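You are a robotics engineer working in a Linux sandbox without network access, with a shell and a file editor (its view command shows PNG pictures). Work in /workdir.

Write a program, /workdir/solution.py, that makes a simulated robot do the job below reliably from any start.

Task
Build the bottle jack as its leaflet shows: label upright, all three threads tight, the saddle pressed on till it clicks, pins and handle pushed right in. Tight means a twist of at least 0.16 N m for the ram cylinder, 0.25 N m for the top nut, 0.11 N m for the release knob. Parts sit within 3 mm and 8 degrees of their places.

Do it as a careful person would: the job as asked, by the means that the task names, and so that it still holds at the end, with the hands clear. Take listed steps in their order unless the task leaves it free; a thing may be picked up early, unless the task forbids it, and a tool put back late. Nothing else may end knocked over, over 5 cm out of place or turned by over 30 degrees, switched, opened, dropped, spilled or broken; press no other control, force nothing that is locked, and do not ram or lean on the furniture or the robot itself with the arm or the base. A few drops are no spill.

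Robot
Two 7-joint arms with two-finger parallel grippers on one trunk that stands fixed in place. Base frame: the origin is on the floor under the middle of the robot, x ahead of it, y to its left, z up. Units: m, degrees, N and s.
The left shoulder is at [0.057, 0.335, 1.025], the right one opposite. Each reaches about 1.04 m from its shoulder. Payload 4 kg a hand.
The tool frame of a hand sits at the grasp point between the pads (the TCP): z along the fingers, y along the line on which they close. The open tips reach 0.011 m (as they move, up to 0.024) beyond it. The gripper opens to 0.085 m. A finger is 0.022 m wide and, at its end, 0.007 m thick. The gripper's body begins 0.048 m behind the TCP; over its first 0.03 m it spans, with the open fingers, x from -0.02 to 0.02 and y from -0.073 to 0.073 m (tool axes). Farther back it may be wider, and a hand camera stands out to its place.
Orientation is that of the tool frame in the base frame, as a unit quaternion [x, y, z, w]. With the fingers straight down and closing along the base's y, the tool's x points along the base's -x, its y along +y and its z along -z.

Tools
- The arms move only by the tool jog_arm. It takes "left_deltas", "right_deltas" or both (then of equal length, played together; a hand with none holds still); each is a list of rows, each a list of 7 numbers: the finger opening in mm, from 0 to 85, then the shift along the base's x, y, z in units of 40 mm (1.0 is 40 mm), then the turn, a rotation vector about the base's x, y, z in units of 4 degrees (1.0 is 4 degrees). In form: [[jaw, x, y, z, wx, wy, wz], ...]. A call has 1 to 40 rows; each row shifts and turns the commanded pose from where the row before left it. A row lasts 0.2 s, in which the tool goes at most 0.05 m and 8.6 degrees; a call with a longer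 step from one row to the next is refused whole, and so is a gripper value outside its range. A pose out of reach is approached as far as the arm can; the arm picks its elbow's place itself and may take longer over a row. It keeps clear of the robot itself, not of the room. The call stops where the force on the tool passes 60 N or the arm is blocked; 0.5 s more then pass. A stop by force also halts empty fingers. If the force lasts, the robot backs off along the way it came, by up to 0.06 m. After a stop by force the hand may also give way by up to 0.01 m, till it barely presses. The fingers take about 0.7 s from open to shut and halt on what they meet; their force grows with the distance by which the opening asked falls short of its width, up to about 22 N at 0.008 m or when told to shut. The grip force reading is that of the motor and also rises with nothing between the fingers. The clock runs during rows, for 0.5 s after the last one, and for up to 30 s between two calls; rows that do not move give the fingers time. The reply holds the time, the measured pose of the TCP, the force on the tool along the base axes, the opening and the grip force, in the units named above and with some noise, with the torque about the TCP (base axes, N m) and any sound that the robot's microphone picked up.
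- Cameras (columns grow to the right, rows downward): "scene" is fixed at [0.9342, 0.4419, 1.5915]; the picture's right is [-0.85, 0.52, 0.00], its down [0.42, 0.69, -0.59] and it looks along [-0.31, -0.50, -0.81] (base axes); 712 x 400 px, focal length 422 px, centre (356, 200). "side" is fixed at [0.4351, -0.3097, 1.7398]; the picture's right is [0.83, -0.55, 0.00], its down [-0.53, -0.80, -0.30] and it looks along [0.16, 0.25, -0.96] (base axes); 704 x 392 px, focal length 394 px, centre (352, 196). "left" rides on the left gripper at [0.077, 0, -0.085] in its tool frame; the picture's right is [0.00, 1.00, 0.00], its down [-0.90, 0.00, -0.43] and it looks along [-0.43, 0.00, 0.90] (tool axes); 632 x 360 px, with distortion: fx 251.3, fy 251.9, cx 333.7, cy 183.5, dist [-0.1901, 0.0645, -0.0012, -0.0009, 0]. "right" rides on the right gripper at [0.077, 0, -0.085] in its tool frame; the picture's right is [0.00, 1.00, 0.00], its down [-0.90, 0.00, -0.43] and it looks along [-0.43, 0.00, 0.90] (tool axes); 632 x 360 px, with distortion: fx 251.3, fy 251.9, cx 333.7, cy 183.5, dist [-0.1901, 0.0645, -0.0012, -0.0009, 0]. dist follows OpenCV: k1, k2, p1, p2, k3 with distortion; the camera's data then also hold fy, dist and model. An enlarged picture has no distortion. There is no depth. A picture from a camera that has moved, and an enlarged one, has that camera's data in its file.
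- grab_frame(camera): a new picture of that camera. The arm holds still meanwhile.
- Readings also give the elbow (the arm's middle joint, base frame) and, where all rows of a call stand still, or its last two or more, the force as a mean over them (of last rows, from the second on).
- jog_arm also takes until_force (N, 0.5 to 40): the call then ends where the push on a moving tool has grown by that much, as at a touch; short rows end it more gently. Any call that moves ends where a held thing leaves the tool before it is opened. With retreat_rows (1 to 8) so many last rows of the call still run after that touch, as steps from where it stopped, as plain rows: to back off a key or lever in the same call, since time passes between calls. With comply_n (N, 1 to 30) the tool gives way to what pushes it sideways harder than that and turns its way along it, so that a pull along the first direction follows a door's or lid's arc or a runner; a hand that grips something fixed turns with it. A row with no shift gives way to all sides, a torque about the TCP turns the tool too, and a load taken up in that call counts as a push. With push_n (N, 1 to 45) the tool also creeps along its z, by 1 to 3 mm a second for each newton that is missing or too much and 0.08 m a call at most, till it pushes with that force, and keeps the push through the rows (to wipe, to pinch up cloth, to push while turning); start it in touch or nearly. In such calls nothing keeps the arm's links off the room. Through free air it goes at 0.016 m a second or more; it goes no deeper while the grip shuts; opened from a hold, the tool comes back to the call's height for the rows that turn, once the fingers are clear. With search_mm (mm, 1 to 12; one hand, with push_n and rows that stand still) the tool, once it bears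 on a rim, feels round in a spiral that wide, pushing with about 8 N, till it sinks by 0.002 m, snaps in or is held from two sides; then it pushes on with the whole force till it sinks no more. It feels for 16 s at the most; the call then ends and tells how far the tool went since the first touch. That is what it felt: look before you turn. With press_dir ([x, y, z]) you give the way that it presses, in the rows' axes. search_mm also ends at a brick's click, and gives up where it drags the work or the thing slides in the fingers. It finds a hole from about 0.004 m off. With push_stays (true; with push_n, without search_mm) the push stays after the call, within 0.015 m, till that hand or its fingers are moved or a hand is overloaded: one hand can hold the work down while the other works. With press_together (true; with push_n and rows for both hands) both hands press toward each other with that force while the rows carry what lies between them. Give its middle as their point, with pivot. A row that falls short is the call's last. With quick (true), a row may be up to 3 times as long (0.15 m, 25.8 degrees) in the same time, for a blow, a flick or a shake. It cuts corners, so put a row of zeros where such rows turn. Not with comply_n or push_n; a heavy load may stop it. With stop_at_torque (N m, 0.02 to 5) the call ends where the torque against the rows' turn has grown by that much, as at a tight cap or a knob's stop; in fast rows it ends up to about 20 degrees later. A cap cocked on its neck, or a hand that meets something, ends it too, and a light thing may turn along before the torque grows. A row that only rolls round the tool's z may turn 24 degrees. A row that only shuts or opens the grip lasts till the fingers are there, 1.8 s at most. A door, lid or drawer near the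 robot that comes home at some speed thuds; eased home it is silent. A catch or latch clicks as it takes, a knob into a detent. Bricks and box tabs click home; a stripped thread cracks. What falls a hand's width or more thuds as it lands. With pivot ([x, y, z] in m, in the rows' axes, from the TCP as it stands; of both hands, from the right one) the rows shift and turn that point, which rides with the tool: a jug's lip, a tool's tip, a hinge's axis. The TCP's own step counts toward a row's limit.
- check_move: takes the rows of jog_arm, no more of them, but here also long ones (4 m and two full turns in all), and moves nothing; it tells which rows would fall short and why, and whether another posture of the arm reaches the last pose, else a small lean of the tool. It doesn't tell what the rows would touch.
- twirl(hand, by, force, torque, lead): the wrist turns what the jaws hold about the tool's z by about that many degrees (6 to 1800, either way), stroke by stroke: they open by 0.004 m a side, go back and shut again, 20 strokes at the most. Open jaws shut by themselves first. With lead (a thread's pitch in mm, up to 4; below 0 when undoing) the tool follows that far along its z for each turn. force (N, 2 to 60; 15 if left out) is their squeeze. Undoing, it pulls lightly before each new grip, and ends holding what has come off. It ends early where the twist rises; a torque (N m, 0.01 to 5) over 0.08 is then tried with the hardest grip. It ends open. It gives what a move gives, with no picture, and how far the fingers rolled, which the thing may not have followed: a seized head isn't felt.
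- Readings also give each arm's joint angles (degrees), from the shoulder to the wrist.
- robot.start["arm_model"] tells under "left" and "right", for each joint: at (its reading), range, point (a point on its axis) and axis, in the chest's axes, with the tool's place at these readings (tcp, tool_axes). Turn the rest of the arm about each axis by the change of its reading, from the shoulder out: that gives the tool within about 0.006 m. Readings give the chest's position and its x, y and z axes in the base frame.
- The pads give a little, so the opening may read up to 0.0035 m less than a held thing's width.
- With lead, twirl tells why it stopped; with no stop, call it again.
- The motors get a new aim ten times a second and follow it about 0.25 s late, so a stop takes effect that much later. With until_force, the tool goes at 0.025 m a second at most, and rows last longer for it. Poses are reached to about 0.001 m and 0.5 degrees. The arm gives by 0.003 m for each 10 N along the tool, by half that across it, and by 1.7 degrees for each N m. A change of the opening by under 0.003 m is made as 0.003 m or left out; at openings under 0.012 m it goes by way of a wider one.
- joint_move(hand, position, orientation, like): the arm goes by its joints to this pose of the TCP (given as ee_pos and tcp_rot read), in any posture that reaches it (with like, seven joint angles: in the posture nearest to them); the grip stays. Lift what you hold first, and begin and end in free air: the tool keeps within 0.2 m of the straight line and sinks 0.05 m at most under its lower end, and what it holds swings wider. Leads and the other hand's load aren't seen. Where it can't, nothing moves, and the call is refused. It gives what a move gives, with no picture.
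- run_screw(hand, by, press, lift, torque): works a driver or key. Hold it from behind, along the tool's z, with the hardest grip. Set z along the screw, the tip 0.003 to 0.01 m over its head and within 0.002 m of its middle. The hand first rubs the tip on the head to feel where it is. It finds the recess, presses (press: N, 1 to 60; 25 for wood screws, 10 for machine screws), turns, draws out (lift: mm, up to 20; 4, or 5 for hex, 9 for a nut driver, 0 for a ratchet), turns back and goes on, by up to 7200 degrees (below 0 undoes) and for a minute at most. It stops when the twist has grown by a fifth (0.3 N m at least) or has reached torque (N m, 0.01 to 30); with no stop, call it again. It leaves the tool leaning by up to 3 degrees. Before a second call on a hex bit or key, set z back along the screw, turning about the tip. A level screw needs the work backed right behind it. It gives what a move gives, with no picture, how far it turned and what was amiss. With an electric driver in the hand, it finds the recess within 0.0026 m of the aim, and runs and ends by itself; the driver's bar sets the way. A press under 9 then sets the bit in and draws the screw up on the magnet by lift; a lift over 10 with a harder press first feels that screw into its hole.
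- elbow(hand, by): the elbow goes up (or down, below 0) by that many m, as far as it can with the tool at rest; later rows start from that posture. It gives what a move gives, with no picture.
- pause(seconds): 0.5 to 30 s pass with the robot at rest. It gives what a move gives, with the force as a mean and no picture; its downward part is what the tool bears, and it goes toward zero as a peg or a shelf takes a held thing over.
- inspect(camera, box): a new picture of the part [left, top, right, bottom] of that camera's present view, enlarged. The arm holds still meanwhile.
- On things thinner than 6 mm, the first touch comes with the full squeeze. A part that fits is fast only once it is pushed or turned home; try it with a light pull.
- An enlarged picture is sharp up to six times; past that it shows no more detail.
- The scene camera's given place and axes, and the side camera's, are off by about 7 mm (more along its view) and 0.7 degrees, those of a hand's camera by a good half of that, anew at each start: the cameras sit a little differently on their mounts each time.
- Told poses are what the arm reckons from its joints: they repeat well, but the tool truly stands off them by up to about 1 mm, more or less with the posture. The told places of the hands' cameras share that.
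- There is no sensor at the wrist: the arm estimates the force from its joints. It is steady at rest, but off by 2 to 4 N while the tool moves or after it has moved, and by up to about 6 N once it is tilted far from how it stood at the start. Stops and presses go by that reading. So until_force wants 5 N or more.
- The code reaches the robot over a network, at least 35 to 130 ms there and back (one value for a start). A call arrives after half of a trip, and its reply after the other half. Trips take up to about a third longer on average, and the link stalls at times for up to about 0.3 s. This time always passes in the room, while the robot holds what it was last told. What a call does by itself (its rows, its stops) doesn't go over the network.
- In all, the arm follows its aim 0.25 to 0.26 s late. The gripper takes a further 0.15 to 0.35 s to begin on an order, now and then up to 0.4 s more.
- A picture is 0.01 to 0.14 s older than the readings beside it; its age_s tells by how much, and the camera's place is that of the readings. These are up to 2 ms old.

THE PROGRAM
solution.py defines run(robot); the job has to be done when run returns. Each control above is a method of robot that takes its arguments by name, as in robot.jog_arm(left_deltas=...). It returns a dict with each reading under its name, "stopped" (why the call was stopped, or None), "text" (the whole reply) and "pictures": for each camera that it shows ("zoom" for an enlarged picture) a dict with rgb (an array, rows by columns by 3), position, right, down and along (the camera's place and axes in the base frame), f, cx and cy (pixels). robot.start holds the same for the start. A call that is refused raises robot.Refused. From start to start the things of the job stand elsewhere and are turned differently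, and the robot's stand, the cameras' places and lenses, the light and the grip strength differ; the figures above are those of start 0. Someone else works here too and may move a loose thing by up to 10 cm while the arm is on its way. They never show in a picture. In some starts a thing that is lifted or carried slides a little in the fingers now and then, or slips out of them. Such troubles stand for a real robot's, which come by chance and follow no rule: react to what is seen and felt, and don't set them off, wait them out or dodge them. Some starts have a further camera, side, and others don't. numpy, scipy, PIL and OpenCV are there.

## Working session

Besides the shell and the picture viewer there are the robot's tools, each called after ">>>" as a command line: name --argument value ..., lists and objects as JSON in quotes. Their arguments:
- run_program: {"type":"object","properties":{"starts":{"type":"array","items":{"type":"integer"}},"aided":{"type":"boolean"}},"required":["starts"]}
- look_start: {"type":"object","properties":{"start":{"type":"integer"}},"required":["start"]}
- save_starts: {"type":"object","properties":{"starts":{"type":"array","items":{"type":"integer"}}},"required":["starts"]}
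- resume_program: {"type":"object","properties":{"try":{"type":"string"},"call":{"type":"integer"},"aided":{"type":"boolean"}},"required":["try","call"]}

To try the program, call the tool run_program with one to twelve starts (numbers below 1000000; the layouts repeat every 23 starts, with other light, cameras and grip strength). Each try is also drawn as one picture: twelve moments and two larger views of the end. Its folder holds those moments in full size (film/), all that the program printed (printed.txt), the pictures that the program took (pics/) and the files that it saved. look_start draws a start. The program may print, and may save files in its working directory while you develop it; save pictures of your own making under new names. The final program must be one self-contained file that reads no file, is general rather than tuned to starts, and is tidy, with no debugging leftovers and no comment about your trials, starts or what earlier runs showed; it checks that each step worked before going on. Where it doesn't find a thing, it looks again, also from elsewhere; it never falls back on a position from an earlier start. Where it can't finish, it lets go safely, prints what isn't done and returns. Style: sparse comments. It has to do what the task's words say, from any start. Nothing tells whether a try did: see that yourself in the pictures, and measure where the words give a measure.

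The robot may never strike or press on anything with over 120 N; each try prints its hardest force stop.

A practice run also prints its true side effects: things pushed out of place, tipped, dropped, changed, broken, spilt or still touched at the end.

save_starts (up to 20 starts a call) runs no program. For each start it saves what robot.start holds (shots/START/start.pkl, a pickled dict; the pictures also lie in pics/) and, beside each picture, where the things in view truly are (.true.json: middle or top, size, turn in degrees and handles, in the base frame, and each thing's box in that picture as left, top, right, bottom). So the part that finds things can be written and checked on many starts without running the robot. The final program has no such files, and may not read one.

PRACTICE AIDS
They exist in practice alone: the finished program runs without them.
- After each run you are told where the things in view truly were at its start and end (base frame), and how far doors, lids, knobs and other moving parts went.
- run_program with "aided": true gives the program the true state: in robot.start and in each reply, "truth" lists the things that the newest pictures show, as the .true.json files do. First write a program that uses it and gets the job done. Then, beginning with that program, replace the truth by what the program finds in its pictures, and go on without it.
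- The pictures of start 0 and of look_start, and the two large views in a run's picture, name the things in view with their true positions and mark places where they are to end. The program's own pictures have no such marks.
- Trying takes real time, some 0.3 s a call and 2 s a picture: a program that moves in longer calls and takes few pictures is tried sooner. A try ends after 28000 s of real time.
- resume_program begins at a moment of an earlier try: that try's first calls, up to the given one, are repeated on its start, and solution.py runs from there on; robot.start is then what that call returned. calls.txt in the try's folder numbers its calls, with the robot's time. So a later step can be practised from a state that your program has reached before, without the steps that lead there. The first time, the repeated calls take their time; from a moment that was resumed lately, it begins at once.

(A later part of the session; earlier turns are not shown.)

```bash
cd /workdir && cp -r src src_071 && cat src/00_head.py src/10_hand.py src/15_shapes.py
```

```text
"""Builds the bottle jack with two arms, finding and checking every part by fitting its edges in pictures."""
import re
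from collections import namedtuple
from contextlib import suppress
from functools import cached_property, lru_cache
from itertools import islice, product

import cv2
import numpy as np
from scipy.linalg import block_diag
from scipy.spatial.transform import Rotation

MM = 0.001
X, Y, Z = np.eye(3)


# ---------------------------------------------------------------- geometry

def unit(v):
    v = np.asarray(v, float)
    return v / np.maximum(np.linalg.norm(v, axis=-1, keepdims=True), 1e-12)


def norm(v):
    return float(np.linalg.norm(v))


def wrap(degrees, period=360):
    return (degrees + period / 2) % period - period / 2


def shift(x=0.0, y=0.0, z=0.0):
    T = np.eye(4)
    T[:3, 3] = x if np.ndim(x) else (x, y, z)
    return T


def mm(x=0.0, y=0.0, z=0.0):
    return shift(x * MM, y * MM, z * MM)


def turn(axis, degrees, about=(0, 0, 0)):
    T = np.eye(4)
    T[:3, :3] = cv2.Rodrigues(unit(axis) * np.radians(degrees))[0]
    T[:3, 3] = about - T[:3, :3] @ about
    return T


def frame(p, y, z):
    """The pose at p with that z axis and a y axis as near to y as it can be."""
    z = unit(z)
    x = unit(np.cross(y, z))
    T = shift(p)
    T[:3, :3] = np.c_[x, np.cross(z, x), z]
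    return T


def inv(T):
    out = np.eye(4)
    out[:3, :3] = T[:3, :3].T
    out[:3, 3] = -T[:3, :3].T @ T[:3, 3]
    return out


def apply(T, points):
    return np.asarray(points) @ T[:3, :3].T + T[:3, 3]


def pos(T):
    return T[:3, 3].copy()


def yaw_of(T):
    return np.degrees(np.arctan2(T[1, 0], T[0, 0]))


def angle(a, b):
    return float(np.degrees(np.arccos(np.clip(unit(a) @ unit(b), -1, 1))))


def rotvec(R):
    return Rotation.from_matrix(R[:3, :3]).as_rotvec()


def twist_of(T):
    return np.r_[T[:3, 3], rotvec(T)]


def from_twist(v):
    T = shift(v[:3])
    T[:3, :3] = cv2.Rodrigues(np.array(v[3:], float))[0]
    return T


def blend(A, B, t):
    T = from_twist(np.r_[0, 0, 0, rotvec(B[:3, :3] @ A[:3, :3].T) * t]) @ A
    T[:3, 3] = pos(A) + (pos(B) - pos(A)) * t
    return T


def apart(A, B):
    """Distance and angle in degrees between two poses."""
    return norm(pos(A) - pos(B)), np.degrees(norm(rotvec(inv(A) @ B)))


def adjoint(T):
    R = T[:3, :3]
    return np.block([[R, np.cross(pos(T), R.T).T], [0 * R, R]])


def slack(F, along, about):
    """Weighs a small motion by how far, in mm and degrees, it may go along and about the axes of F."""
    return adjoint(inv(F)) / np.r_[np.ones(3) * along * MM, np.ones(3) * np.radians(about)][:, None]


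EYE = np.eye(4)
ALONG_X = turn(Y, 90)
ALONG_Y = turn(X, -90)


class Solid:
    """A box (three half sizes) or a tube (inner radius, outer radius, half length) about the origin of T."""

    def __init__(self, T, size, tube=False):
        self.T, self.size, self.tube = T, np.asarray(size, float), tube
        self.radius = norm(self.size[1:] if tube else self.size)
        half = np.abs(T[:3, :3]) @ (self.size[[1, 1, 2]] if tube else self.size)
        self.low, self.high = T[:3, 3] - half, T[:3, 3] + half

    def moved(self, T):
        return Solid(T @ self.T, self.size, self.tube)

    def local(self, points):
        return (points - self.T[:3, 3]) @ self.T[:3, :3]

    def distance(self, points):
        p = self.local(points)
        if self.tube:
            inner, outer, half = self.size
            r = np.hypot(p[:, 0], p[:, 1])
            d = np.c_[np.maximum(r - outer, inner - r) if inner else r - outer, np.abs(p[:, 2]) - half]
        else:
            d = np.abs(p) - self.size
        return np.linalg.norm(np.maximum(d, 0), axis=1) + np.minimum(d.max(1), 0)

    def hides(self, points, eye, skin=0.7 * MM):
        p = self.local(points)
        d = self.local(eye) - p + 1e-12
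        axes = [2] if self.tube else [0, 1, 2]
        half = np.maximum(self.size[axes] - skin, 0.2 * MM)
        a, b = (-half - p[:, axes]) / d[:, axes], (half - p[:, axes]) / d[:, axes]
        near, far = np.maximum(np.minimum(a, b).max(1), 0), np.minimum(np.maximum(a, b).min(1), 1)
        if not self.tube:
            return near < far
        dd = (d[:, :2] ** 2).sum(1)
        mid = -(p[:, :2] * d[:, :2]).sum(1) / dd
        miss = (p[:, :2] ** 2).sum(1) - mid ** 2 * dd
        out = np.sqrt(np.maximum((self.size[1] - skin) ** 2 - miss, 0) / dd)
        near, far = np.maximum(near, mid - out), np.minimum(far, mid + out)
        if not self.size[0]:
            return near < far
        bore = np.sqrt(np.maximum((self.size[0] + skin) ** 2 - miss, 0) / dd)
        return (near < far) & ((near < mid - bore) | (far > mid + bore))

    def surface(self, spacing):
        def ticks(half):
            return np.linspace(-half, half, int(np.ceil(2 * half / spacing)) + 1)
        if not self.tube:
            grid = np.stack(np.meshgrid(*map(ticks, self.size)), -1).reshape(-1, 3)
            return apply(self.T, grid[(np.abs(grid) > self.size - 1e-9).any(1)])
        inner, outer, half = self.size
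        radii = (inner + outer) / 2 + ticks((outer - inner) / 2)
        circles = [(outer, z) for z in ticks(half)] + [(r, z) for r in radii[:-1] for z in (-half, half)]
        return apply(self.T, np.concatenate([circle(r, z, int(6.3 * r / spacing) + 1) for r, z in circles]))


def circle(r, z, count):
    a = np.arange(count) * 2 * np.pi / count
    return np.c_[r * np.cos(a), r * np.sin(a), np.full(count, z)]


def block(x0, x1, y0, y1, z0, z1, T=EYE):
    return Solid(T @ mm((x0 + x1) / 2, (y0 + y1) / 2, (z0 + z1) / 2), np.abs([x1 - x0, y1 - y0, z1 - z0]) * MM / 2)


def tube(inner, outer, z0, z1, T=EYE):
    return Solid(T @ mm(z=(z0 + z1) / 2), np.array([inner, outer, (z1 - z0) / 2]) * MM, True)


def hidden(points, eye, solids):
    out = np.zeros(len(points), bool)
    if not len(points):
        return out
    middle = points.mean(0)
    reach = np.sqrt(((points - middle) ** 2).sum(1).max())
    ray = eye - middle
    for s in solids:
        c = s.T[:3, 3] - middle
        if norm(c - ray * np.clip(c @ ray / (ray @ ray), 0, 1)) < reach + s.radius:
            out |= s.hides(points, eye)
    return out


def clearance(points, solids, reach):
    """The distance of each point from the nearest solid, up to reach."""
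    flat = points.reshape(-1, 3)
    order = np.argsort(flat[:, 2])
    flat = flat[order]
    x, y, z = np.ascontiguousarray(flat.T)
    low, high = flat.min(0) - reach, flat.max(0) + reach
    nearest = np.full(len(flat), reach)
    for s in solids:
        if (s.low < high).all() and (s.high > low).all():
            (x0, y0, z0), (x1, y1, z1) = s.low - reach, s.high + reach
            a, b = np.searchsorted(z, (z0, z1))
            i = a + np.flatnonzero((x[a:b] > x0) & (x[a:b] < x1) & (y[a:b] > y0) & (y[a:b] < y1))
            if len(i):
                nearest[i] = np.minimum(nearest[i], s.distance(flat[i]))
    out = np.empty(len(flat))
    out[order] = nearest
    return out.reshape(points.shape[:-1])


Edges = namedtuple("Edges", "at along weight")


class Shape:
    """Skins, for their creases and outlines, and plain solids, for what they hide or hit. Sizes are in mm."""

    def __init__(self, *pieces):
        pieces = [p for piece in pieces for p in (piece if isinstance(piece, list) else [piece])]
        self.solids = [p for p in pieces if isinstance(p, Solid)]
        skins = [p for p in pieces if not isinstance(p, Solid)]
        self.at, self.along, self.length, self.left, self.right = map(np.concatenate, zip(*skins))
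        self.levels = [(normals * self.at).sum(1) for normals in (self.left, self.right)]
        self.sharp = (self.left * self.right).sum(1) < 0.85
        self.hull = np.concatenate([s.surface(6 * MM) for s in self.solids])
        self.centre = (self.hull.min(0) + self.hull.max(0)) / 2
        self.radius = np.linalg.norm(self.at - self.centre, axis=1).max()

    def placed(self, T):
        return [s.moved(T) for s in self.solids]

    def seen(self, T, eye, others=(), count=None):
        """The edges that show from eye, in the shape's own frame; with count, about that many samples of them."""
        local = apply(inv(T), eye)
        a, b = (normals @ local > level for normals, level in zip((self.left, self.right), self.levels))
        i = np.flatnonzero((a != b) | (self.sharp & a))
        weight = self.length[i] * np.where(a[i] != b[i], 1.0, 0.5)
        if count and count < len(i):
            i = i[np.searchsorted(np.cumsum(weight), (np.arange(count) + 0.5) / count * weight.sum())]
            weight = np.full(count, weight.sum() / count)
        shows = ~hidden(self.at[i], local, self.solids) & ~hidden(apply(T, self.at[i]), eye, others)
        return Edges(self.at[i[shows]], self.along[i[shows]], weight[shows])


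def loft(rings, T=EYE, spacing=2.5 * MM):
    """Edge samples of the skin over closed rings, each with the normals of the faces on its two sides."""
    v = apply(T, np.array(rings) * MM)
    nxt = np.roll(v, -1, 1)
    face = unit(np.cross(nxt[1:] - v[:-1], v[1:] - nxt[:-1]))
    start = np.r_[v[1:-1].reshape(-1, 3), v[:-1].reshape(-1, 3)]
    end = np.r_[nxt[1:-1].reshape(-1, 3), v[1:].reshape(-1, 3)]
    left = np.r_[face[:-1].reshape(-1, 3), face.reshape(-1, 3)]
    right = np.r_[face[1:].reshape(-1, 3), np.roll(face, 1, 1).reshape(-1, 3)]
    length = np.linalg.norm(end - start, axis=1)
    count = np.where((left * right).sum(1) < 0.9999, np.ceil(length / spacing), 0).astype(int)
    i = np.repeat(np.arange(len(count)), count)
    t = (np.arange(len(i)) - (np.cumsum(count) - count)[i] + 0.5) / count[i]
    return start[i] + (end - start)[i] * t[:, None], unit(end - start)[i], length[i] / count[i], left[i], right[i]


def lathe(profile, T=EYE, sides=48):
    """The profile (radius, height) runs outward along the bottom, up the outside and inward along the top."""
    return loft([circle(r, z, sides) for r, z in profile], T)


def prism(outline, z0, z1, bevel=0.0, T=EYE):
    outline = np.array(outline, float)
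    middle = (outline.min(0) + outline.max(0)) / 2
    half = outline.max(0) - middle
    inset = middle + (outline - middle) * (1 - bevel / half)
    levels = [(outline * 0 + middle, z0), (inset, z0), (outline, z0 + bevel),
              (outline, z1 - bevel), (inset, z1), (outline * 0 + middle, z1)]
    if not bevel:
        levels = levels[:2] + levels[4:]
    return loft([np.c_[o, np.full(len(o), z)] for o, z in levels], T)


def rectangle(x0, x1, y0, y1, radius=0.0):
    corners = [(x1 - radius, y1 - radius), (x0 + radius, y1 - radius), (x0 + radius, y0 + radius), (x1 - radius, y0 + radius)]
    arc = np.radians(np.linspace(0, 90, 7) if radius else [0])
    return [(x + radius * np.cos(a + k * np.pi / 2), y + radius * np.sin(a + k * np.pi / 2))
            for k, (x, y) in enumerate(corners) for a in arc]


def barrel(inner, outer, z0, z1, bevel=0.0, mouth=0.0, T=EYE):
    middle = (inner + outer) / 2 if inner else 0
    profile = [(middle, z0), (outer - bevel, z0), (outer, z0 + bevel), (outer, z1 - bevel), (outer - bevel, z1)]
    if inner:
        profile += [(inner + mouth, z1), (inner, z1 - mouth), (inner, z0 + mouth), (inner + mouth, z0)]
    profile.append((middle, z0 if inner else z1))
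    profile = [p for p, before in zip(profile, [None] + profile) if p != before]
    return [lathe(profile, T), tube(inner, outer, z0, z1, T)]


def slab(x0, x1, y0, y1, z0, z1, bevel=0.0, radius=0.0):
    return [prism(rectangle(x0, x1, y0, y1, radius), z0, z1, bevel), block(x0, x1, y0, y1, z0, z1)]


def mouth(radius, bevel, T):
    """The rim of a hole that goes down T's z axis."""
    return lathe([(radius + 2, 0), (radius + bevel, 0), (radius, -bevel), (radius, -2)], T, 32)


def cross_hole(y, z, half):
    return [mouth(5.4, 1, mm(side * half, y, z) @ turn(Y, side * 90)) for side in (-1, 1)]


def clevis_head(y, z0, z1):
    outline = [(10, -z0), (-10, -z0), (-10, 2 - z1), (-8, -z1), (8, -z1), (10, 2 - z1)]
    return [prism(outline, -6, 6, 0.4, mm(0, y) @ turn(Z, 90) @ ALONG_Y), block(-6, 6, y - 10, y + 10, z0, z1),
            *cross_hole(y, z1 - 11, 6)]


def torus(middle, thick):
    a = np.radians(np.arange(-1, 17) * 22.5)
    return [lathe(np.c_[middle + thick * np.cos(a), thick + thick * np.sin(a)]),
            tube(middle - thick, middle + thick, 0, 2 * thick)]

# ---------------------------------------------------------------- the gripper

MOUNT = frame([0.077, 0, -0.0845], [-0.9026, 0, -0.4305], [-0.4305, 0, 0.9026])


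def tip_reach(opening):
    """How far the fingertips stand beyond the TCP at that opening, in mm."""
    return np.sqrt(57.5 ** 2 - (opening / 2 - 5.7) ** 2) - 34


def link(a, b, thick, wide):
    a, b = np.array([0, *a]), np.array([0, *b])
    return block(-thick, thick, -wide, wide, -thick / 2, norm(b - a) + thick / 2, frame(a * MM, X, b - a))


@lru_cache(None)
def gripper(opening):
    """Pads and the rest of the hand as solids in the tool frame; the opening is in whole mm."""
    y, tip = opening / 2, tip_reach(opening)
    knuckle = np.array([y + 7.5, tip - 44.5])
    swing = np.arctan2(37, 44) - np.arctan2(knuckle[0] - 13.2, knuckle[1] + 77.5)
    crank = np.array([30.6, -83.5]) + 31.8 * np.array([np.cos(swing - 0.13), np.sin(swing - 0.13)])
    pads = [block(-11, 11, y, y + 7.5, tip - 37.5, tip)]
    body = [block(-8, 8, y + 7, y + 13, tip - 40, tip - 9),
            block(-13.5, 13.5, y + 1, y + 29, tip - 56, tip - 38),
            link((13.2, -77.5), knuckle, 6, 19.5),
            link(crank, knuckle + (18, -6.5), 6, 14),
            link((30.6, -83.5), crank, 7, 10)]
    pads, body = ([s.moved(turn(Z, a)) for s in side for a in (0, 180)] for side in (pads, body))
    body += [block(-38, 38, -38, 38, -100, -62), tube(0, 43, -220, -88),
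             block(30, 100, -24, 24, -128, -72), block(0, 85, -48, 48, -205, -140)]
    return pads, body


@lru_cache(None)
def hand_points(opening, coarse):
    """Points over the hand, each with the room that it needs."""
    pads, body = gripper(opening)
    groups = [(pads + [body[0], body[5]], 4, 0.8), (body[1:5] + body[6:10], 8, 3), (body[10:], 14, 8)]
    return np.concatenate([np.c_[p, np.full(len(p), margin * MM)] for solids, spacing, margin in groups
                           for p in (s.surface(spacing * MM * (2 if coarse else 1)) for s in solids)])


@lru_cache(None)
def hand_corners(opening):
    """The corners of the pads, the knuckles and the camera, with the room that each needs over the table."""
    pads, body = gripper(opening)
    groups = [(pads, 1.7), ([body[1], body[3], body[6], body[8]], 8), (body[-2:], 15)]
    signs = np.array(list(product((-1, 1), repeat=3)))
    return np.concatenate([np.c_[apply(s.T, signs * s.size), np.full(8, floor * MM)] for solids, floor in groups for s in solids])


def pad_faces(opening):
    """The edges of the pads' light side faces, which the hand's camera always sees."""
    y, tip = opening / 2, tip_reach(opening)
    lines = [((y + 1.5, tip - 36), (y + 1.5, tip - 4)), ((y + 6.6, tip - 36), (y + 6.6, tip - 13)),
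             ((y + 2, tip - 37), (y + 6.1, tip - 37))]
    lines = np.array([[(11, side * y, z) for y, z in line] for line in lines for side in (-1, 1)]) * MM
    at = np.linspace(lines[:, 0], lines[:, 1], 12)
    span = np.broadcast_to(lines[:, 1] - lines[:, 0], at.shape).reshape(-1, 3)
    return Edges(at.reshape(-1, 3), unit(span), np.sqrt(np.linalg.norm(span, axis=1) * 0.03) / 12)


def pad_patches(opening):
    """Points on those light faces, and points on the dark fingers round them."""
    y, tip = opening / 2, tip_reach(opening)
    light = [(a, b) for a in (2.4, 5.7) for b in (16, 23, 30, 35.8)]
    dark = [(7.8, 18), (7.8, 24), (7.8, 30), (0.4, 20), (0.4, 30), (4, 38.6)]
    return [np.array([(11, side * (y + a), tip - b) for a, b in patch for side in (-1, 1)]) * MM for patch in (light, dark)]


# ---------------------------------------------------------------- the things, each with its leading end at z = 0

BASE = Shape(slab(-60, 40, -105, 37, 0, 16, 0.6, 12), barrel(28.5, 33, 15, 31, 1.1, 1.3), barrel(16.3, 20.2, 15, 30, 0.4, 1),
             tube(20, 29, 15, 19.8), clevis_head(-54, 15, 96), barrel(7.2, 12, 15, 56, 1, 1, mm(0, -84)),
             barrel(4.1, 10, 15, 28, 0.8, 0.8, mm(-43, -44)))
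KNOB = Shape(tube(0, 2, 0, 3), barrel(0, 4, 2.5, 12, 0.4), barrel(0, 6.5, 11, 17, 0.5), barrel(0, 12.6, 16, 27, 0.6))
O_RING = Shape(torus(26, 2))
WIPER = Shape(torus(14.6, 2.1))
CYLINDER = Shape(barrel(12.5, 16, 0, 118, 0.9, 0.3),
                 lathe([(15.4, 10.6), (16, 11.2), (16, 12)]), lathe([(16, 106), (16, 106.8), (15.4, 107.4)]))
TANK = Shape(barrel(25, 28, 0, 100, 0.6, 0.6))
RAM = Shape(barrel(0, 12, 0, 149, 1), mouth(6, 1, mm(z=149)))
SOCKET = Shape(mouth(6, 1, EYE), tube(6, 12, -10, 0))
NUT = Shape(lathe([(16.8, 12), (16.8, 0), (27.3, 0), (28.3, 1), (28.3, 11), (27.3, 12), (20, 12)]), tube(16.8, 28.3, 0, 12),
            prism(circle(25.3, 0, 6)[:, :2], 11, 26, 0.6), tube(17.1, 22.5, 12, 26), tube(12.3, 18, 19, 20.8),
            lathe([(19, 26), (18, 26), (12.3, 20.8), (12.3, 19), (14, 19)]),
            [block(-12.6, 12.6, 18, 21.9, 12, 26, turn(Z, a)) for a in range(0, 360, 60)])
SADDLE = Shape(barrel(0, 5.8, 0, 11, 0.8), barrel(0, 18, 10, 20, 0.8))
PLUNGER = Shape(barrel(0, 7, 0, 58, 0.8), clevis_head(0, 57, 80))
LEVER = Shape(slab(-9.5, 9.5, -43.7, 13.6, 0, 25.4, 0.3), cross_hole(0, 10.7, 9.5), cross_hole(-30, 10.7, 9.5),
              barrel(8.25, 11, -82.1, -43.2, 0.85, 0.85, mm(z=13.5) @ ALONG_Y))
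PIN = Shape(barrel(0, 5, 0, 31, 1), barrel(0, 8, 30, 40, 0.8))
HANDLE = Shape(barrel(5.8, 7.8, 0, 116.4, 0.6), barrel(0, 9.8, 115.4, 190, 1.7))


def pedestal(x, y, outer, spigot):
    return [*barrel(0, outer, 17, 27, 0.3, T=mm(x, y)), tube(0, spigot, 27, 30, mm(x, y))]


def cradle(x0, x1, y, half, top):
    return [p for side in (-1, 1) for p in slab(x0, x1, *sorted((y + side * half, y + side * (half - 3.5))), 17, top)]


SEAL_BOARD = Shape(slab(-130, 130, -88, 88, 0, 18, 0.6, 4), pedestal(-91, -45, 26.8, 22.5), pedestal(-79, 52, 15.5, 11),
                   mouth(16.5, 0.5, mm(91, -46, 18)), mouth(12.5, 0.5, mm(8, 52, 18)))
PUMP_BOARD = Shape(slab(-125, 125, -95, 95, 0, 18, 0.6, 4), [p for y in (62, 4) for p in cradle(-92, -68, y, 9, 35)],
                   [p for x in (-65, 0, 60) for p in cradle(x - 8, x + 8, -65, 12.5, 38)],
                   mouth(7.5, 0.5, mm(39, 65, 18)), mouth(6.5, 0.5, mm(99, 66, 18)), mouth(4.5, 0.5, mm(98, 4, 18)))
```

```bash
cd /workdir && cat src/60_job.py
```

```text
# ---------------------------------------------------------------- the job

LOOKOUTS = [(0.50, 0.22, 1.17), (0.60, 0.21, 1.08), (0.44, 0.30, 1.10), (0.56, 0.30, 1.13)]
NUDGES = [(0, 0), (1, 0), (-1, 0), (0, 0), (0, 1), (0, -1), (2, 0), (-2, 0), (0, 2), (0, -2)]
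Thread = namedtuple("Thread", "lead torque grips stroke")
THREADS = {"release knob": Thread(1.25, 0.19, (twists(25, 15), (28, 208)), 75),
           "ram cylinder": Thread(1.5, 0.28, (twists(31.8, 92), ROUND), 0),
           "top nut": Thread(1.5, 0.38, (twists(44, 13.5), range(0, 360, 60)), 0)}
Push = namedtuple("Push", "forces floor opening tilts sweep", defaults=(1.8, 0, (0, 15, -15, 30), 0))
LEVEL_PUSH = Push((0, 10, 14), tilts=(45, 60, 75))
PUSHES = {"O-ring": Push((25, 35, 40), 6.5, 44, (0, 3, -3)), "wiper ring": Push((12, 20, 28), 1.8, 28, (0, 3, -3), 90),
          "saddle": Push((48, 48), -np.inf), "post pin": LEVEL_PUSH, "plunger pin": LEVEL_PUSH, "handle": LEVEL_PUSH}


class Job:
    def __init__(self, robot):
        self.arms = [Arm(robot, name) for name in ("left", "right")]
        self.arms[0].partner, self.arms[1].partner = self.arms[::-1]
        self.bench, self.surveys = Bench(), 0

    # ---- getting about

    def swing(self, arm, postures, T):
        solids = self.bench.obstacles() + arm.partner.bulk(arm.partner.q)
        for escape in (Z, Z - X, Z - X):
            route = find_route(arm, postures, solids)
            if route:
                for via in route[:-1]:
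                    arm.swing(via)
                return arm.swing(route[-1], T)
            arm.move(shift(escape * 30 * MM) @ arm.aim, 8, 12)
        raise Trouble(f"there is no clear way for the {arm.name} arm")

    def park(self, arm):
        if np.abs(arm.q - arm.home).max() > 3:
            self.swing(arm, [arm.home], arm.park)

    def travel(self, arm, postures, T):
        self.park(arm.partner)
        self.swing(arm, postures, T)

    def approach(self, stance):
        arm, opening = stance.arm, stance.hold.width + stance.hold.gap
        if opening < arm.opening - 3:
            arm.grip(opening)
        self.travel(arm, stance.postures[:, 0], stance.tool @ mm(z=-BACK))
        if abs(opening - arm.opening) > 3:
            arm.grip(opening)

    def close_in(self, arm, tool):
        arm.engaged = True
        legs = [(tool @ mm(z=-BACK + 10), 10), (tool @ mm(z=-7), 5), (tool, 2)]
        if not arm.glide(legs, 9) and apart(arm.T, tool)[0] > 2.5 * MM:
            raise Trouble(f"the {arm.name} hand met something on its way in")

    def let_go(self, arm):
        part, arm.load = arm.load, None
        part.T = arm.T @ arm.held
        arm.grip(arm.hold.width + arm.hold.gap * 0.7)
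        self.withdraw(arm)

    def withdraw(self, arm):
        arm.glide([(arm.aim @ mm(z=-8), 3), (arm.aim @ mm(z=-BACK), 10)], None)
        arm.engaged = False

    def survey(self, due):
        """Looks over the table, from one place after another, till the base and the part that is due are found."""
        for needed in [LIKELY] * len(LOOKOUTS) + [FAINT] * 2:
            x, y, z = LOOKOUTS[self.surveys % len(LOOKOUTS)]
            self.surveys += 1
            for arm in sorted(self.arms, key=lambda arm: arm.side * arm.T[1, 3]):
                T = upright((x, y * arm.side, z), X)
                self.swing(arm, arm.linkage.easiest(T), T)
                arm.grip(85)
            self.bench.survey(self.arms, due, needed)
            if self.bench.base.T is not None and due.T is not None:
                return
        raise Stuck(f"the {due.name if self.bench.base.T is not None else 'base'} is nowhere to be seen")

    # ---- carrying

    def starts(self, part):
        poses = [part.T] + [part.reversed()] * part.either_end
        solids, level = self.bench.obstacles(part), self.bench.level(part.centre)
        out = Z * 28 * MM
        if part.fitted:
            place = self.bench.base.T @ part.goal
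            out = place[:3, 2] * (part.clear + HOVER) * MM - (part.centre - apply(place, part.shape.centre))
        leans = [turn(Y, a, part.middle) for a in ((0, 12, -12) if part.shape is LEVER else (0,))]
        return [Site(part, T, out, level, solids, lean=lean) for T in poses for lean in leans]

    def goals(self, part, grips=None):
        place, solids = self.bench.base.T @ part.goal, self.bench.obstacles(part)
        return [Site(part, place @ mm(z=short), place[:3, 2] * (part.clear + HOVER - short) * MM, TABLE, solids, 1.5 * k,
                     pos(place @ mm(z=part.clear)), grips) for k, short in enumerate(part.shorts)]

    def stops(self, part, grips=None, count=10, drop=0):
        solids, sites, level = self.bench.obstacles(part), [], TABLE - drop * MM
        for (x, y), (k, (rest, span)) in product(self.bench.free_spots(part, count), enumerate(part.rests)):
            for yaw in range(0, span or (360 if len(part.spins) == 1 else 1), 30):
                T = shift(x, y, TABLE) @ turn(Z, yaw) @ rest
                if clearance(apply(T, part.shape.hull[::4]), solids, 0.02).min() > 0.015:
                    sites.append(Site(part, T, Z * 25 * MM, level, solids, 3 + 2 * bool(k), grips=grips))
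        return sites

    def plan(self, part):
        starts, goals = self.starts(part), self.goals(part)
        move = first_move(starts, [], goals, self.arms)
        if not move or move.total > 7:
            move = first_move(starts, self.stops(part), goals, self.arms) or move
        move = move or first_move(starts, self.stops(part, drop=7), goals, self.arms)
        if not move:
            raise Trouble(f"there is no way to take the {part.name} to its place")
        return move

    def take(self, part, site, stance):
        """Picks the part up, unless a close look shows that the plan has to be made anew."""
        arm, hold = stance.arm, stance.hold
        self.approach(stance)
        part.T = site.T @ inv(site.lean)
        self.bench.spot(arm, part)
        tool = part.T @ site.lean @ inv(site.T) @ stance.tool
        distance, turned = apart(tool, stance.tool)
        if distance > 7 * MM or turned > 7:
            return False
        try:
            self.close_in(arm, tool @ hold.dip)
            self.squeeze(arm, part, hold)
        except Trouble:
            part.grips.shun(hold)
            raise
        arm.held = shift(pos(inv(arm.T) @ tool) * (1, 0, 1)) @ inv(stance.tool) @ site.T
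        arm.load, arm.hold = part, hold
        part.vanish(part.T)
        part.offered = True
        arm.glide([(shift(unit(site.out) * 5 * MM) @ tool, 1.5), (shift(site.out) @ tool, 6)], None)
        arm.engaged = False
        return True

    def squeeze(self, arm, part, hold):
        arm.grip(0)
        if not max(hold.width - 3.5, 1.5) < arm.opening < hold.width + 2.5:
            if arm.opening < 2 and not part.soft:
                part.misses.append(part.centre)
            arm.grip(hold.width + hold.gap)
            raise Trouble(f"the fingers did not close on the {part.name}")

    def present_grips(self, arm):
        hold = arm.hold._replace(T=inv(arm.held), spot=apply(inv(arm.held), Z * 0.017))
        return Grips([hold], arm.load.spins)

    def set_down(self, arm, site, stance):
        part, held, wanted = arm.load, arm.held, stance.tool @ arm.held
        self.travel(arm, stance.postures[:, -1], stance.look)
        self.bench.spot_load(arm, arm.shoot_load(Z * 15 * MM))
        if arm.slid_from(held):
            return self.set_aside(arm)
        wanted = shift(apply(site.T - wanted, part.shape.centre)) @ wanted
        tool = wanted @ inv(arm.held)
        arm.engaged = True
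        arm.glide([(mm(z=15) @ tool, 6), (mm(z=5) @ tool, 3), (mm(z=-0.5) @ tool, 1.2)], 7)
        self.let_go(arm)
        part.T = wanted

    def set_aside(self, arm):
        """Puts the held part on a free spot of the table."""
        for count, drop in ((10, 0), (30, 4), (30, 12)):
            sites = self.stops(arm.load, self.present_grips(arm), count, drop)
            for site in sorted(sites, key=lambda site: site.toll + site.estimate(arm).min()):
                stance = site.best([arm])
                if stance.cost < np.inf:
                    return self.set_down(arm, site, stance)
        raise Trouble(f"there is no room to put the {arm.load.name} down")

    def offer_anew(self, arm):
        """Finds another way into the jack for a part that has slid in the fingers."""
        site = min(self.goals(arm.load, self.present_grips(arm)), key=lambda site: site.toll + site.best([arm]).cost)
        stance = site.best([arm])
        return self.insert(arm, site, stance) if stance.cost < np.inf else self.set_aside(arm)

    def insert(self, arm, site, stance):
        """Leads the held part into its place, with small shifts where it catches, and lets go of it."""
        part, bench, held = arm.load, self.bench, arm.held
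        place = bench.base.T @ part.goal
        short = (inv(place) @ site.T)[2, 3] / MM
        spin = turn(Z, yaw_of(inv(place) @ stance.tool @ arm.held))
        unsure = turn(Z, 0 if part.shape is LEVER else yaw_of(inv(place) @ stance.tool @ MOUNT @ turn(Y, -90)))
        depth = 0 if part.shape is CYLINDER else short
        wall = apply(inv(arm.held), Z * tip_reach(4) * MM - X * 11 * MM)
        side = unit(wall * (1, 1, 0)) * MM
        cocked = shift(-1.2 * side) @ turn(np.cross(side, Z), 10, wall) if part.shape is WIPER else EYE
        self.travel(arm, stance.postures[:, -1], stance.look)
        for tries, nudge in enumerate(NUDGES):
            if not bench.spot_load(arm, arm.shoot_load(place[:3, 2] * 15 * MM)):
                return self.set_aside(arm)
            if arm.slid_from(held):
                return self.offer_anew(arm)
            place = bench.spot_place(arm) @ mm(*(unsure[:2, :2] @ nudge * part.play))

            def tool(height):
                return place @ mm(z=height) @ spin @ cocked @ inv(arm.held)

            def remaining():
                return (inv(place) @ arm.T @ arm.held)[2, 3] / MM
            if gaps(hand_points(round(arm.opening), False), tool(short)[None], bench.obstacles(), MM)[0] < -(2.5 + 3 * part.soft) * MM:
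                return self.set_aside(arm)
            heights = [(part.clear + HOVER - 3, 8), (part.entry + 3, 5), (part.entry - 5, 1.2), (depth + 5, 4), (depth, 1.2)]
            arm.engaged = True
            arm.glide([(tool(max(height, depth)), step) for height, step in heights], 7)
            if part.shape is WIPER:
                arm.move(shift((place @ spin)[:3, :3] @ side * 2.8) @ arm.aim, 1)
            on_ring = part.shape is TANK and 1.5 < remaining() < part.entry + 4
            if on_ring:
                arm.bear(-Z, 15, remaining() - 1)
            left = remaining()
            wrong_end = part.shape is CYLINDER and left < short / 2
            inside = not wrong_end and left < short + np.clip((part.entry - short) / 2, 2.5, 4) or on_ring and tries > 1
            if not inside and not wrong_end and left < part.entry - 1:
                inside = not arm.move(tool(left + 4), 1, 7)
            if inside:
                self.let_go(arm)
                part.T, part.fitted = place @ part.sag @ mm(z=min(left, part.drop)) @ spin, True
                return
            arm.glide([(tool(min(left + 5, part.clear)), 2), (tool(part.clear + HOVER), 6), (stance.look, 8)], None)
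            arm.engaged = False
            if wrong_end:
                arm.held, part.either_end = arm.held @ turn(Y, 180, CYLINDER.centre), False
                return self.set_aside(arm)
        raise Trouble(f"the {part.name} does not go in")

    def bring(self, part):
        for _ in range(8):
            if part.T is None:
                self.survey(part)
            if part.fitted:
                return
            self.carry(part, self.plan(part))
        raise Trouble(f"the {part.name} did not get to its place")

    def carry(self, part, move):
        if self.take(part, move.start, move.pick):
            put = self.set_down if move.end.target is None else self.insert
            put(move.pick.arm, move.end, move.place)

    # ---- working on a part that is in

    def stand_at(self, part, T, grips, sweep=0):
        """Takes a hand to the jack, ready to work on the part at T, and gives the arm and the tool's pose there."""
        before = self.bench.base.T
        stance = Site(part, T, np.zeros(3), TABLE, self.bench.obstacles(part), grips=grips, sweep=sweep).best(self.arms)
        if stance.cost == np.inf:
            raise Trouble(f"no hand can get at the {part.name}")
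        self.approach(stance)
        self.bench.spot_base(stance.arm)
        return stance.arm, self.bench.base.T @ inv(before) @ stance.tool

    def measure(self, part, arm, around):
        self.bench.spot_base(arm)
        height = self.bench.height(part, arm, around)
        return self.miss(part) if height is None else height

    def miss(self, part):
        part.vanish(part.T)
        raise Trouble(f"the {part.name} is not on the jack")

    def screw(self, part):
        thread, place = THREADS[part.name], self.bench.base.T @ part.goal
        spin = yaw_of(inv(place) @ part.T) if part.shape is NUT else 0
        arm, tool = self.stand_at(part, place @ mm(z=part.drop) @ turn(Z, spin), Grips(*thread.grips), thread.stroke)
        before = self.measure(part, arm, (0, part.drop, part.drop + 4))
        self.close_in(arm, tool)
        rolled, tight = 0, 0
        while tight < 2:
            if rolled > 2400:
                raise Trouble(f"the {part.name} does not get tight")
            if thread.stroke and rolled:
                arm.grip(thread.grips[0][0].width + 10)
                arm.move(shift(z=max(arm.T[2, 3] - tool[2, 3], -part.drop * MM)) @ tool)
            arm.order("twirl", None, hand=arm.name, by=thread.stroke or 720, force=15, torque=thread.torque, lead=thread.lead)
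            rolled += arm.rolled()
            tight = tight + 1 if "torque asked for" in arm.text else 0
            if "nothing" in arm.text:
                raise Trouble(f"the fingers missed the {part.name}")
        arm.grip(thread.grips[0][0].width + 10)
        self.withdraw(arm)
        arm.move(tool @ mm(z=-BACK))
        if self.measure(part, arm, (0, part.drop)) > max(2, before - part.drop / 2):
            raise Trouble(f"the {part.name} is not screwed down")

    def press(self, part, push, force):
        """Pushes the part down its axis with the fingertips and gives the arm and the height at which they stopped."""
        top, place = part.shape.at[:, 2].max() / MM, self.bench.base.T @ part.goal
        axis, above = place[:3, 2], max((inv(place) @ part.T)[2, 3] / MM, part.soft * part.shorts[0]) + 6
        line = part.T if part.shape is HANDLE else frame(pos(place), part.T[:3, 1], axis)
        start = shift(axis * above * MM - axis * (axis @ (pos(line) - pos(place)))) @ line
        arm, tool = self.stand_at(part, start, Grips(pokes(top, push.tilts, push.opening)), push.sweep)
        self.close_in(arm, tool)
        for over in (tool @ turn(Z, a) for a in sorted({0, push.sweep})):
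            arm.move(over)
            arm.move(shift(-axis * (above + 2.5) * MM) @ over, 1, 6)
            reached = above + axis @ (pos(arm.T) - pos(tool)) / MM
            if force and reached > push.floor:
                reached -= arm.bear(-axis, force, reached - push.floor)
            arm.move(over, 4)
        self.withdraw(arm)
        return arm, reached

    def click(self, part):
        push = PUSHES[part.name]
        for force in push.forces:
            arm, reached = self.press(part, push, force)
            if arm.clicked:
                break
        if min(reached, self.measure(part, arm, (0, 4))) > 2:
            self.refit(part, "did not click")

    def push_home(self, part):
        push = PUSHES.get(part.name, Push((0, 12, 20)))
        for force in push.forces:
            arm, reached = self.press(part, push, force)
            height = self.measure(part, arm, range(0, 17 if part.soft else 9, 4))
            seen_home = height < 2 and (push is LEVEL_PUSH or part.shape is O_RING)
            if seen_home or reached < push.floor + 0.2 and push is not LEVEL_PUSH:
                return
        self.refit(part, "does not go right in")

    def refit(self, part, fault):
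        """Takes a part that sits badly out and puts it in anew."""
        self.carry(part, self.plan(part))
        raise Trouble(f"the {part.name} {fault}")

    def behold(self, arm, part):
        """Looks at a standing part from the robot's side; gives the picture and how high the part stands."""
        heading = unit(X - 0.6 * arm.side * Y)
        T = upright(part.centre + 0.16 * (Z - heading), heading) @ turn(Y, -25)
        self.travel(arm, arm.linkage.easiest(T), T)
        arm.grip(85)
        height = self.measure(part, arm, (0, 4, 8))
        view = arm.shoot(apply(part.T, part.shape.hull))
        view.T = shift(pos(part.T) - pos(fit(part.shape, part.T, [view], lying(part, part.T), self.bench.solids(part)).T)) @ view.T
        return view, height, pos(part.T)

    def settle_tank(self, part):
        """Turns the label to the front and pushes the tank down on its O-ring."""
        for tries, force in enumerate((28, 28, 35, 42, 45)):
            views, heights, places = zip(*(self.behold(arm, part) for arm in self.arms))
            views[0].T = shift(places[1] - places[0]) @ views[0].T
            part.T, sure = label_pose(part.T, views, self.bench.solids(part))
            if part.T[2, 2] < 0:
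                self.refit(part, "was upside down")
            off, high = yaw_of(inv(self.bench.base.T) @ part.T), np.mean(heights) > 1.2 + 0.3 * tries
            if sure and abs(off) < 4 and not high:
                return
            by, firm = np.clip(off, -100, 100), high and abs(off) < 30
            arm, tool = self.stand_at(part, part.T, Grips(twists(55.6, 58 if firm else 86, 14)), int(by))
            self.close_in(arm, tool)
            arm.grip(0)
            arm.move(tool @ turn(Z, by))
            if firm:
                arm.bear(-Z, force)
            arm.grip(68)
            self.withdraw(arm)
            part.T = part.T @ turn(Z, -by)
        self.refit(part, "does not sit right")

    def finish(self, part):
        if part.name in THREADS:
            self.screw(part)
        elif part.shape is TANK:
            self.settle_tank(part)
        elif part.soft:
            self.push_home(part)
        else:
            arm = min(self.arms, key=lambda arm: norm(pos(arm.T) - part.centre))
            height = self.measure(part, arm, sorted({0, part.drop, *part.shorts, part.entry / 2}))
            if part.shape is RAM and part.T[2, 2] < 0:
                self.refit(part, "was upside down")
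            elif part.shape is SADDLE:
                self.click(part)
            elif height > 3.5 or part.name in PUSHES:
                self.push_home(part)
        part.T = self.bench.home(part)

    # ---- the whole

    def beyond_reach(self, T):
        """By how much the jack's axis is too far away for a hand to stand upright over it."""
        return min(norm((pos(T) - arm.linkage.shoulder)[:2]) for arm in self.arms) - 0.686

    def draw_base_in(self):
        bench, base = self.bench, self.bench.base
        others, hull = bench.obstacles(base), apply(base.T, BASE.hull[::2])
        ways = pos(bench.origin) - pos(base.T) + np.array(list(product(range(-40, 1, 4), range(-40, 41, 4), [0]))) * MM
        ways = [way for way in ways * (1, 1, 0) if apart(shift(way) @ base.T, bench.origin)[0] < 0.042]
        way = max(ways, key=lambda way: clearance(np.r_[hull + way, hull + way / 2], others, 0.012).min() - norm(way) / 8
                  - 5 * max(self.beyond_reach(shift(way) @ base.T) + 3 * MM, 0))
        holds = pinches(66, 12, mm(z=24), bites=(3, 5), sides=(0,), tilts=range(-30, 31, 15))
        arm, tool = self.stand_at(Part("base", BASE, [], None, EYE, 0, middle=(0, 0, 24)), base.T, Grips(holds))
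        self.close_in(arm, tool)
        arm.grip(0)
        start = pos(arm.T)
        for _ in range(4):
            arm.move(shift((start + way - pos(arm.T)) * (1, 1, 0)) @ arm.aim, 3)
        bench.put(base, shift((pos(arm.T) - start) * (1, 1, 0)) @ base.T)
        arm.move(shift((pos(arm.T) - start) * (1, 1, 0)) @ tool, 3)
        arm.grip(78)
        self.withdraw(arm)
        bench.spot_base(arm)

    def recover(self):
        """Frees the hands: puts down what they hold and backs them out of the work."""
        for arm in self.arms:
            if arm.load:
                if arm.engaged:
                    arm.move(mm(z=25) @ arm.aim, 4, 15)
                self.set_aside(arm)
            elif arm.engaged:
                if arm.jaw == 0 and arm.opening > 2:
                    arm.grip(arm.opening + 9)
                self.withdraw(arm)

    def install(self, part):
        for attempt in range(8):
            try:
                self.recover()
                if attempt or part.T is None:
                    self.survey(part)
                for _ in range(2):
                    if self.beyond_reach(self.bench.base.T) > 0 and not any(other.fitted for other in self.bench.parts):
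                        self.draw_base_in()
                self.bring(part)
                return self.finish(part)
            except Trouble as trouble:
                print(f"{part.name}: {trouble}")
        raise Stuck(f"the {part.name} could not be fitted")

    def prepare(self):
        for arm in self.arms:
            for height in (1120, 1160, 1200):
                arm.move(mm(z=height - arm.T[2, 3] / MM) @ arm.aim, 30)
                if arm.calibrate():
                    break

    def leave(self):
        """Lets go of everything and takes the hands away."""
        with suppress(Trouble):
            self.recover()
        for arm in self.arms:
            with suppress(Trouble):
                if arm.load:
                    arm.move(shift(z=TABLE - arm.T[2, 3]) @ arm.aim, 5, 7)
                    self.let_go(arm)
        for arm in self.arms:
            try:
                self.park(arm)
            except Trouble:
                arm.move(mm(z=100) @ arm.aim, 10, 15)

    def run(self):
        steps = list(self.bench.parts)
        try:
            self.prepare()
            while steps:
                self.install(steps[0])
                steps.pop(0)
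        except (Stuck, Trouble) as reason:
            print(f"Stopped because {reason}. Not done:", ", ".join(part.name for part in steps))
        self.leave()


def run(robot):
    Job(robot).run()
```

```bash
cd /workdir && ls -d src_07* && cat src/[0-8]*.py > solution.py && python3 -m py_compile solution.py && wc -l solution.py && awk 'length>130 {print FILENAME": "FNR": "length}' src/[0-8]*.py
```

```text
src_070
src_071
2157 solution.py
src/20_vision.py: 46: 131
src/20_vision.py: 75: 136
src/20_vision.py: 208: 132
src/20_vision.py: 227: 137
src/45_bench.py: 130: 136
src/45_bench.py: 160: 136
src/50_plan.py: 97: 135
src/60_job.py: 207: 135
src/60_job.py: 342: 131
```

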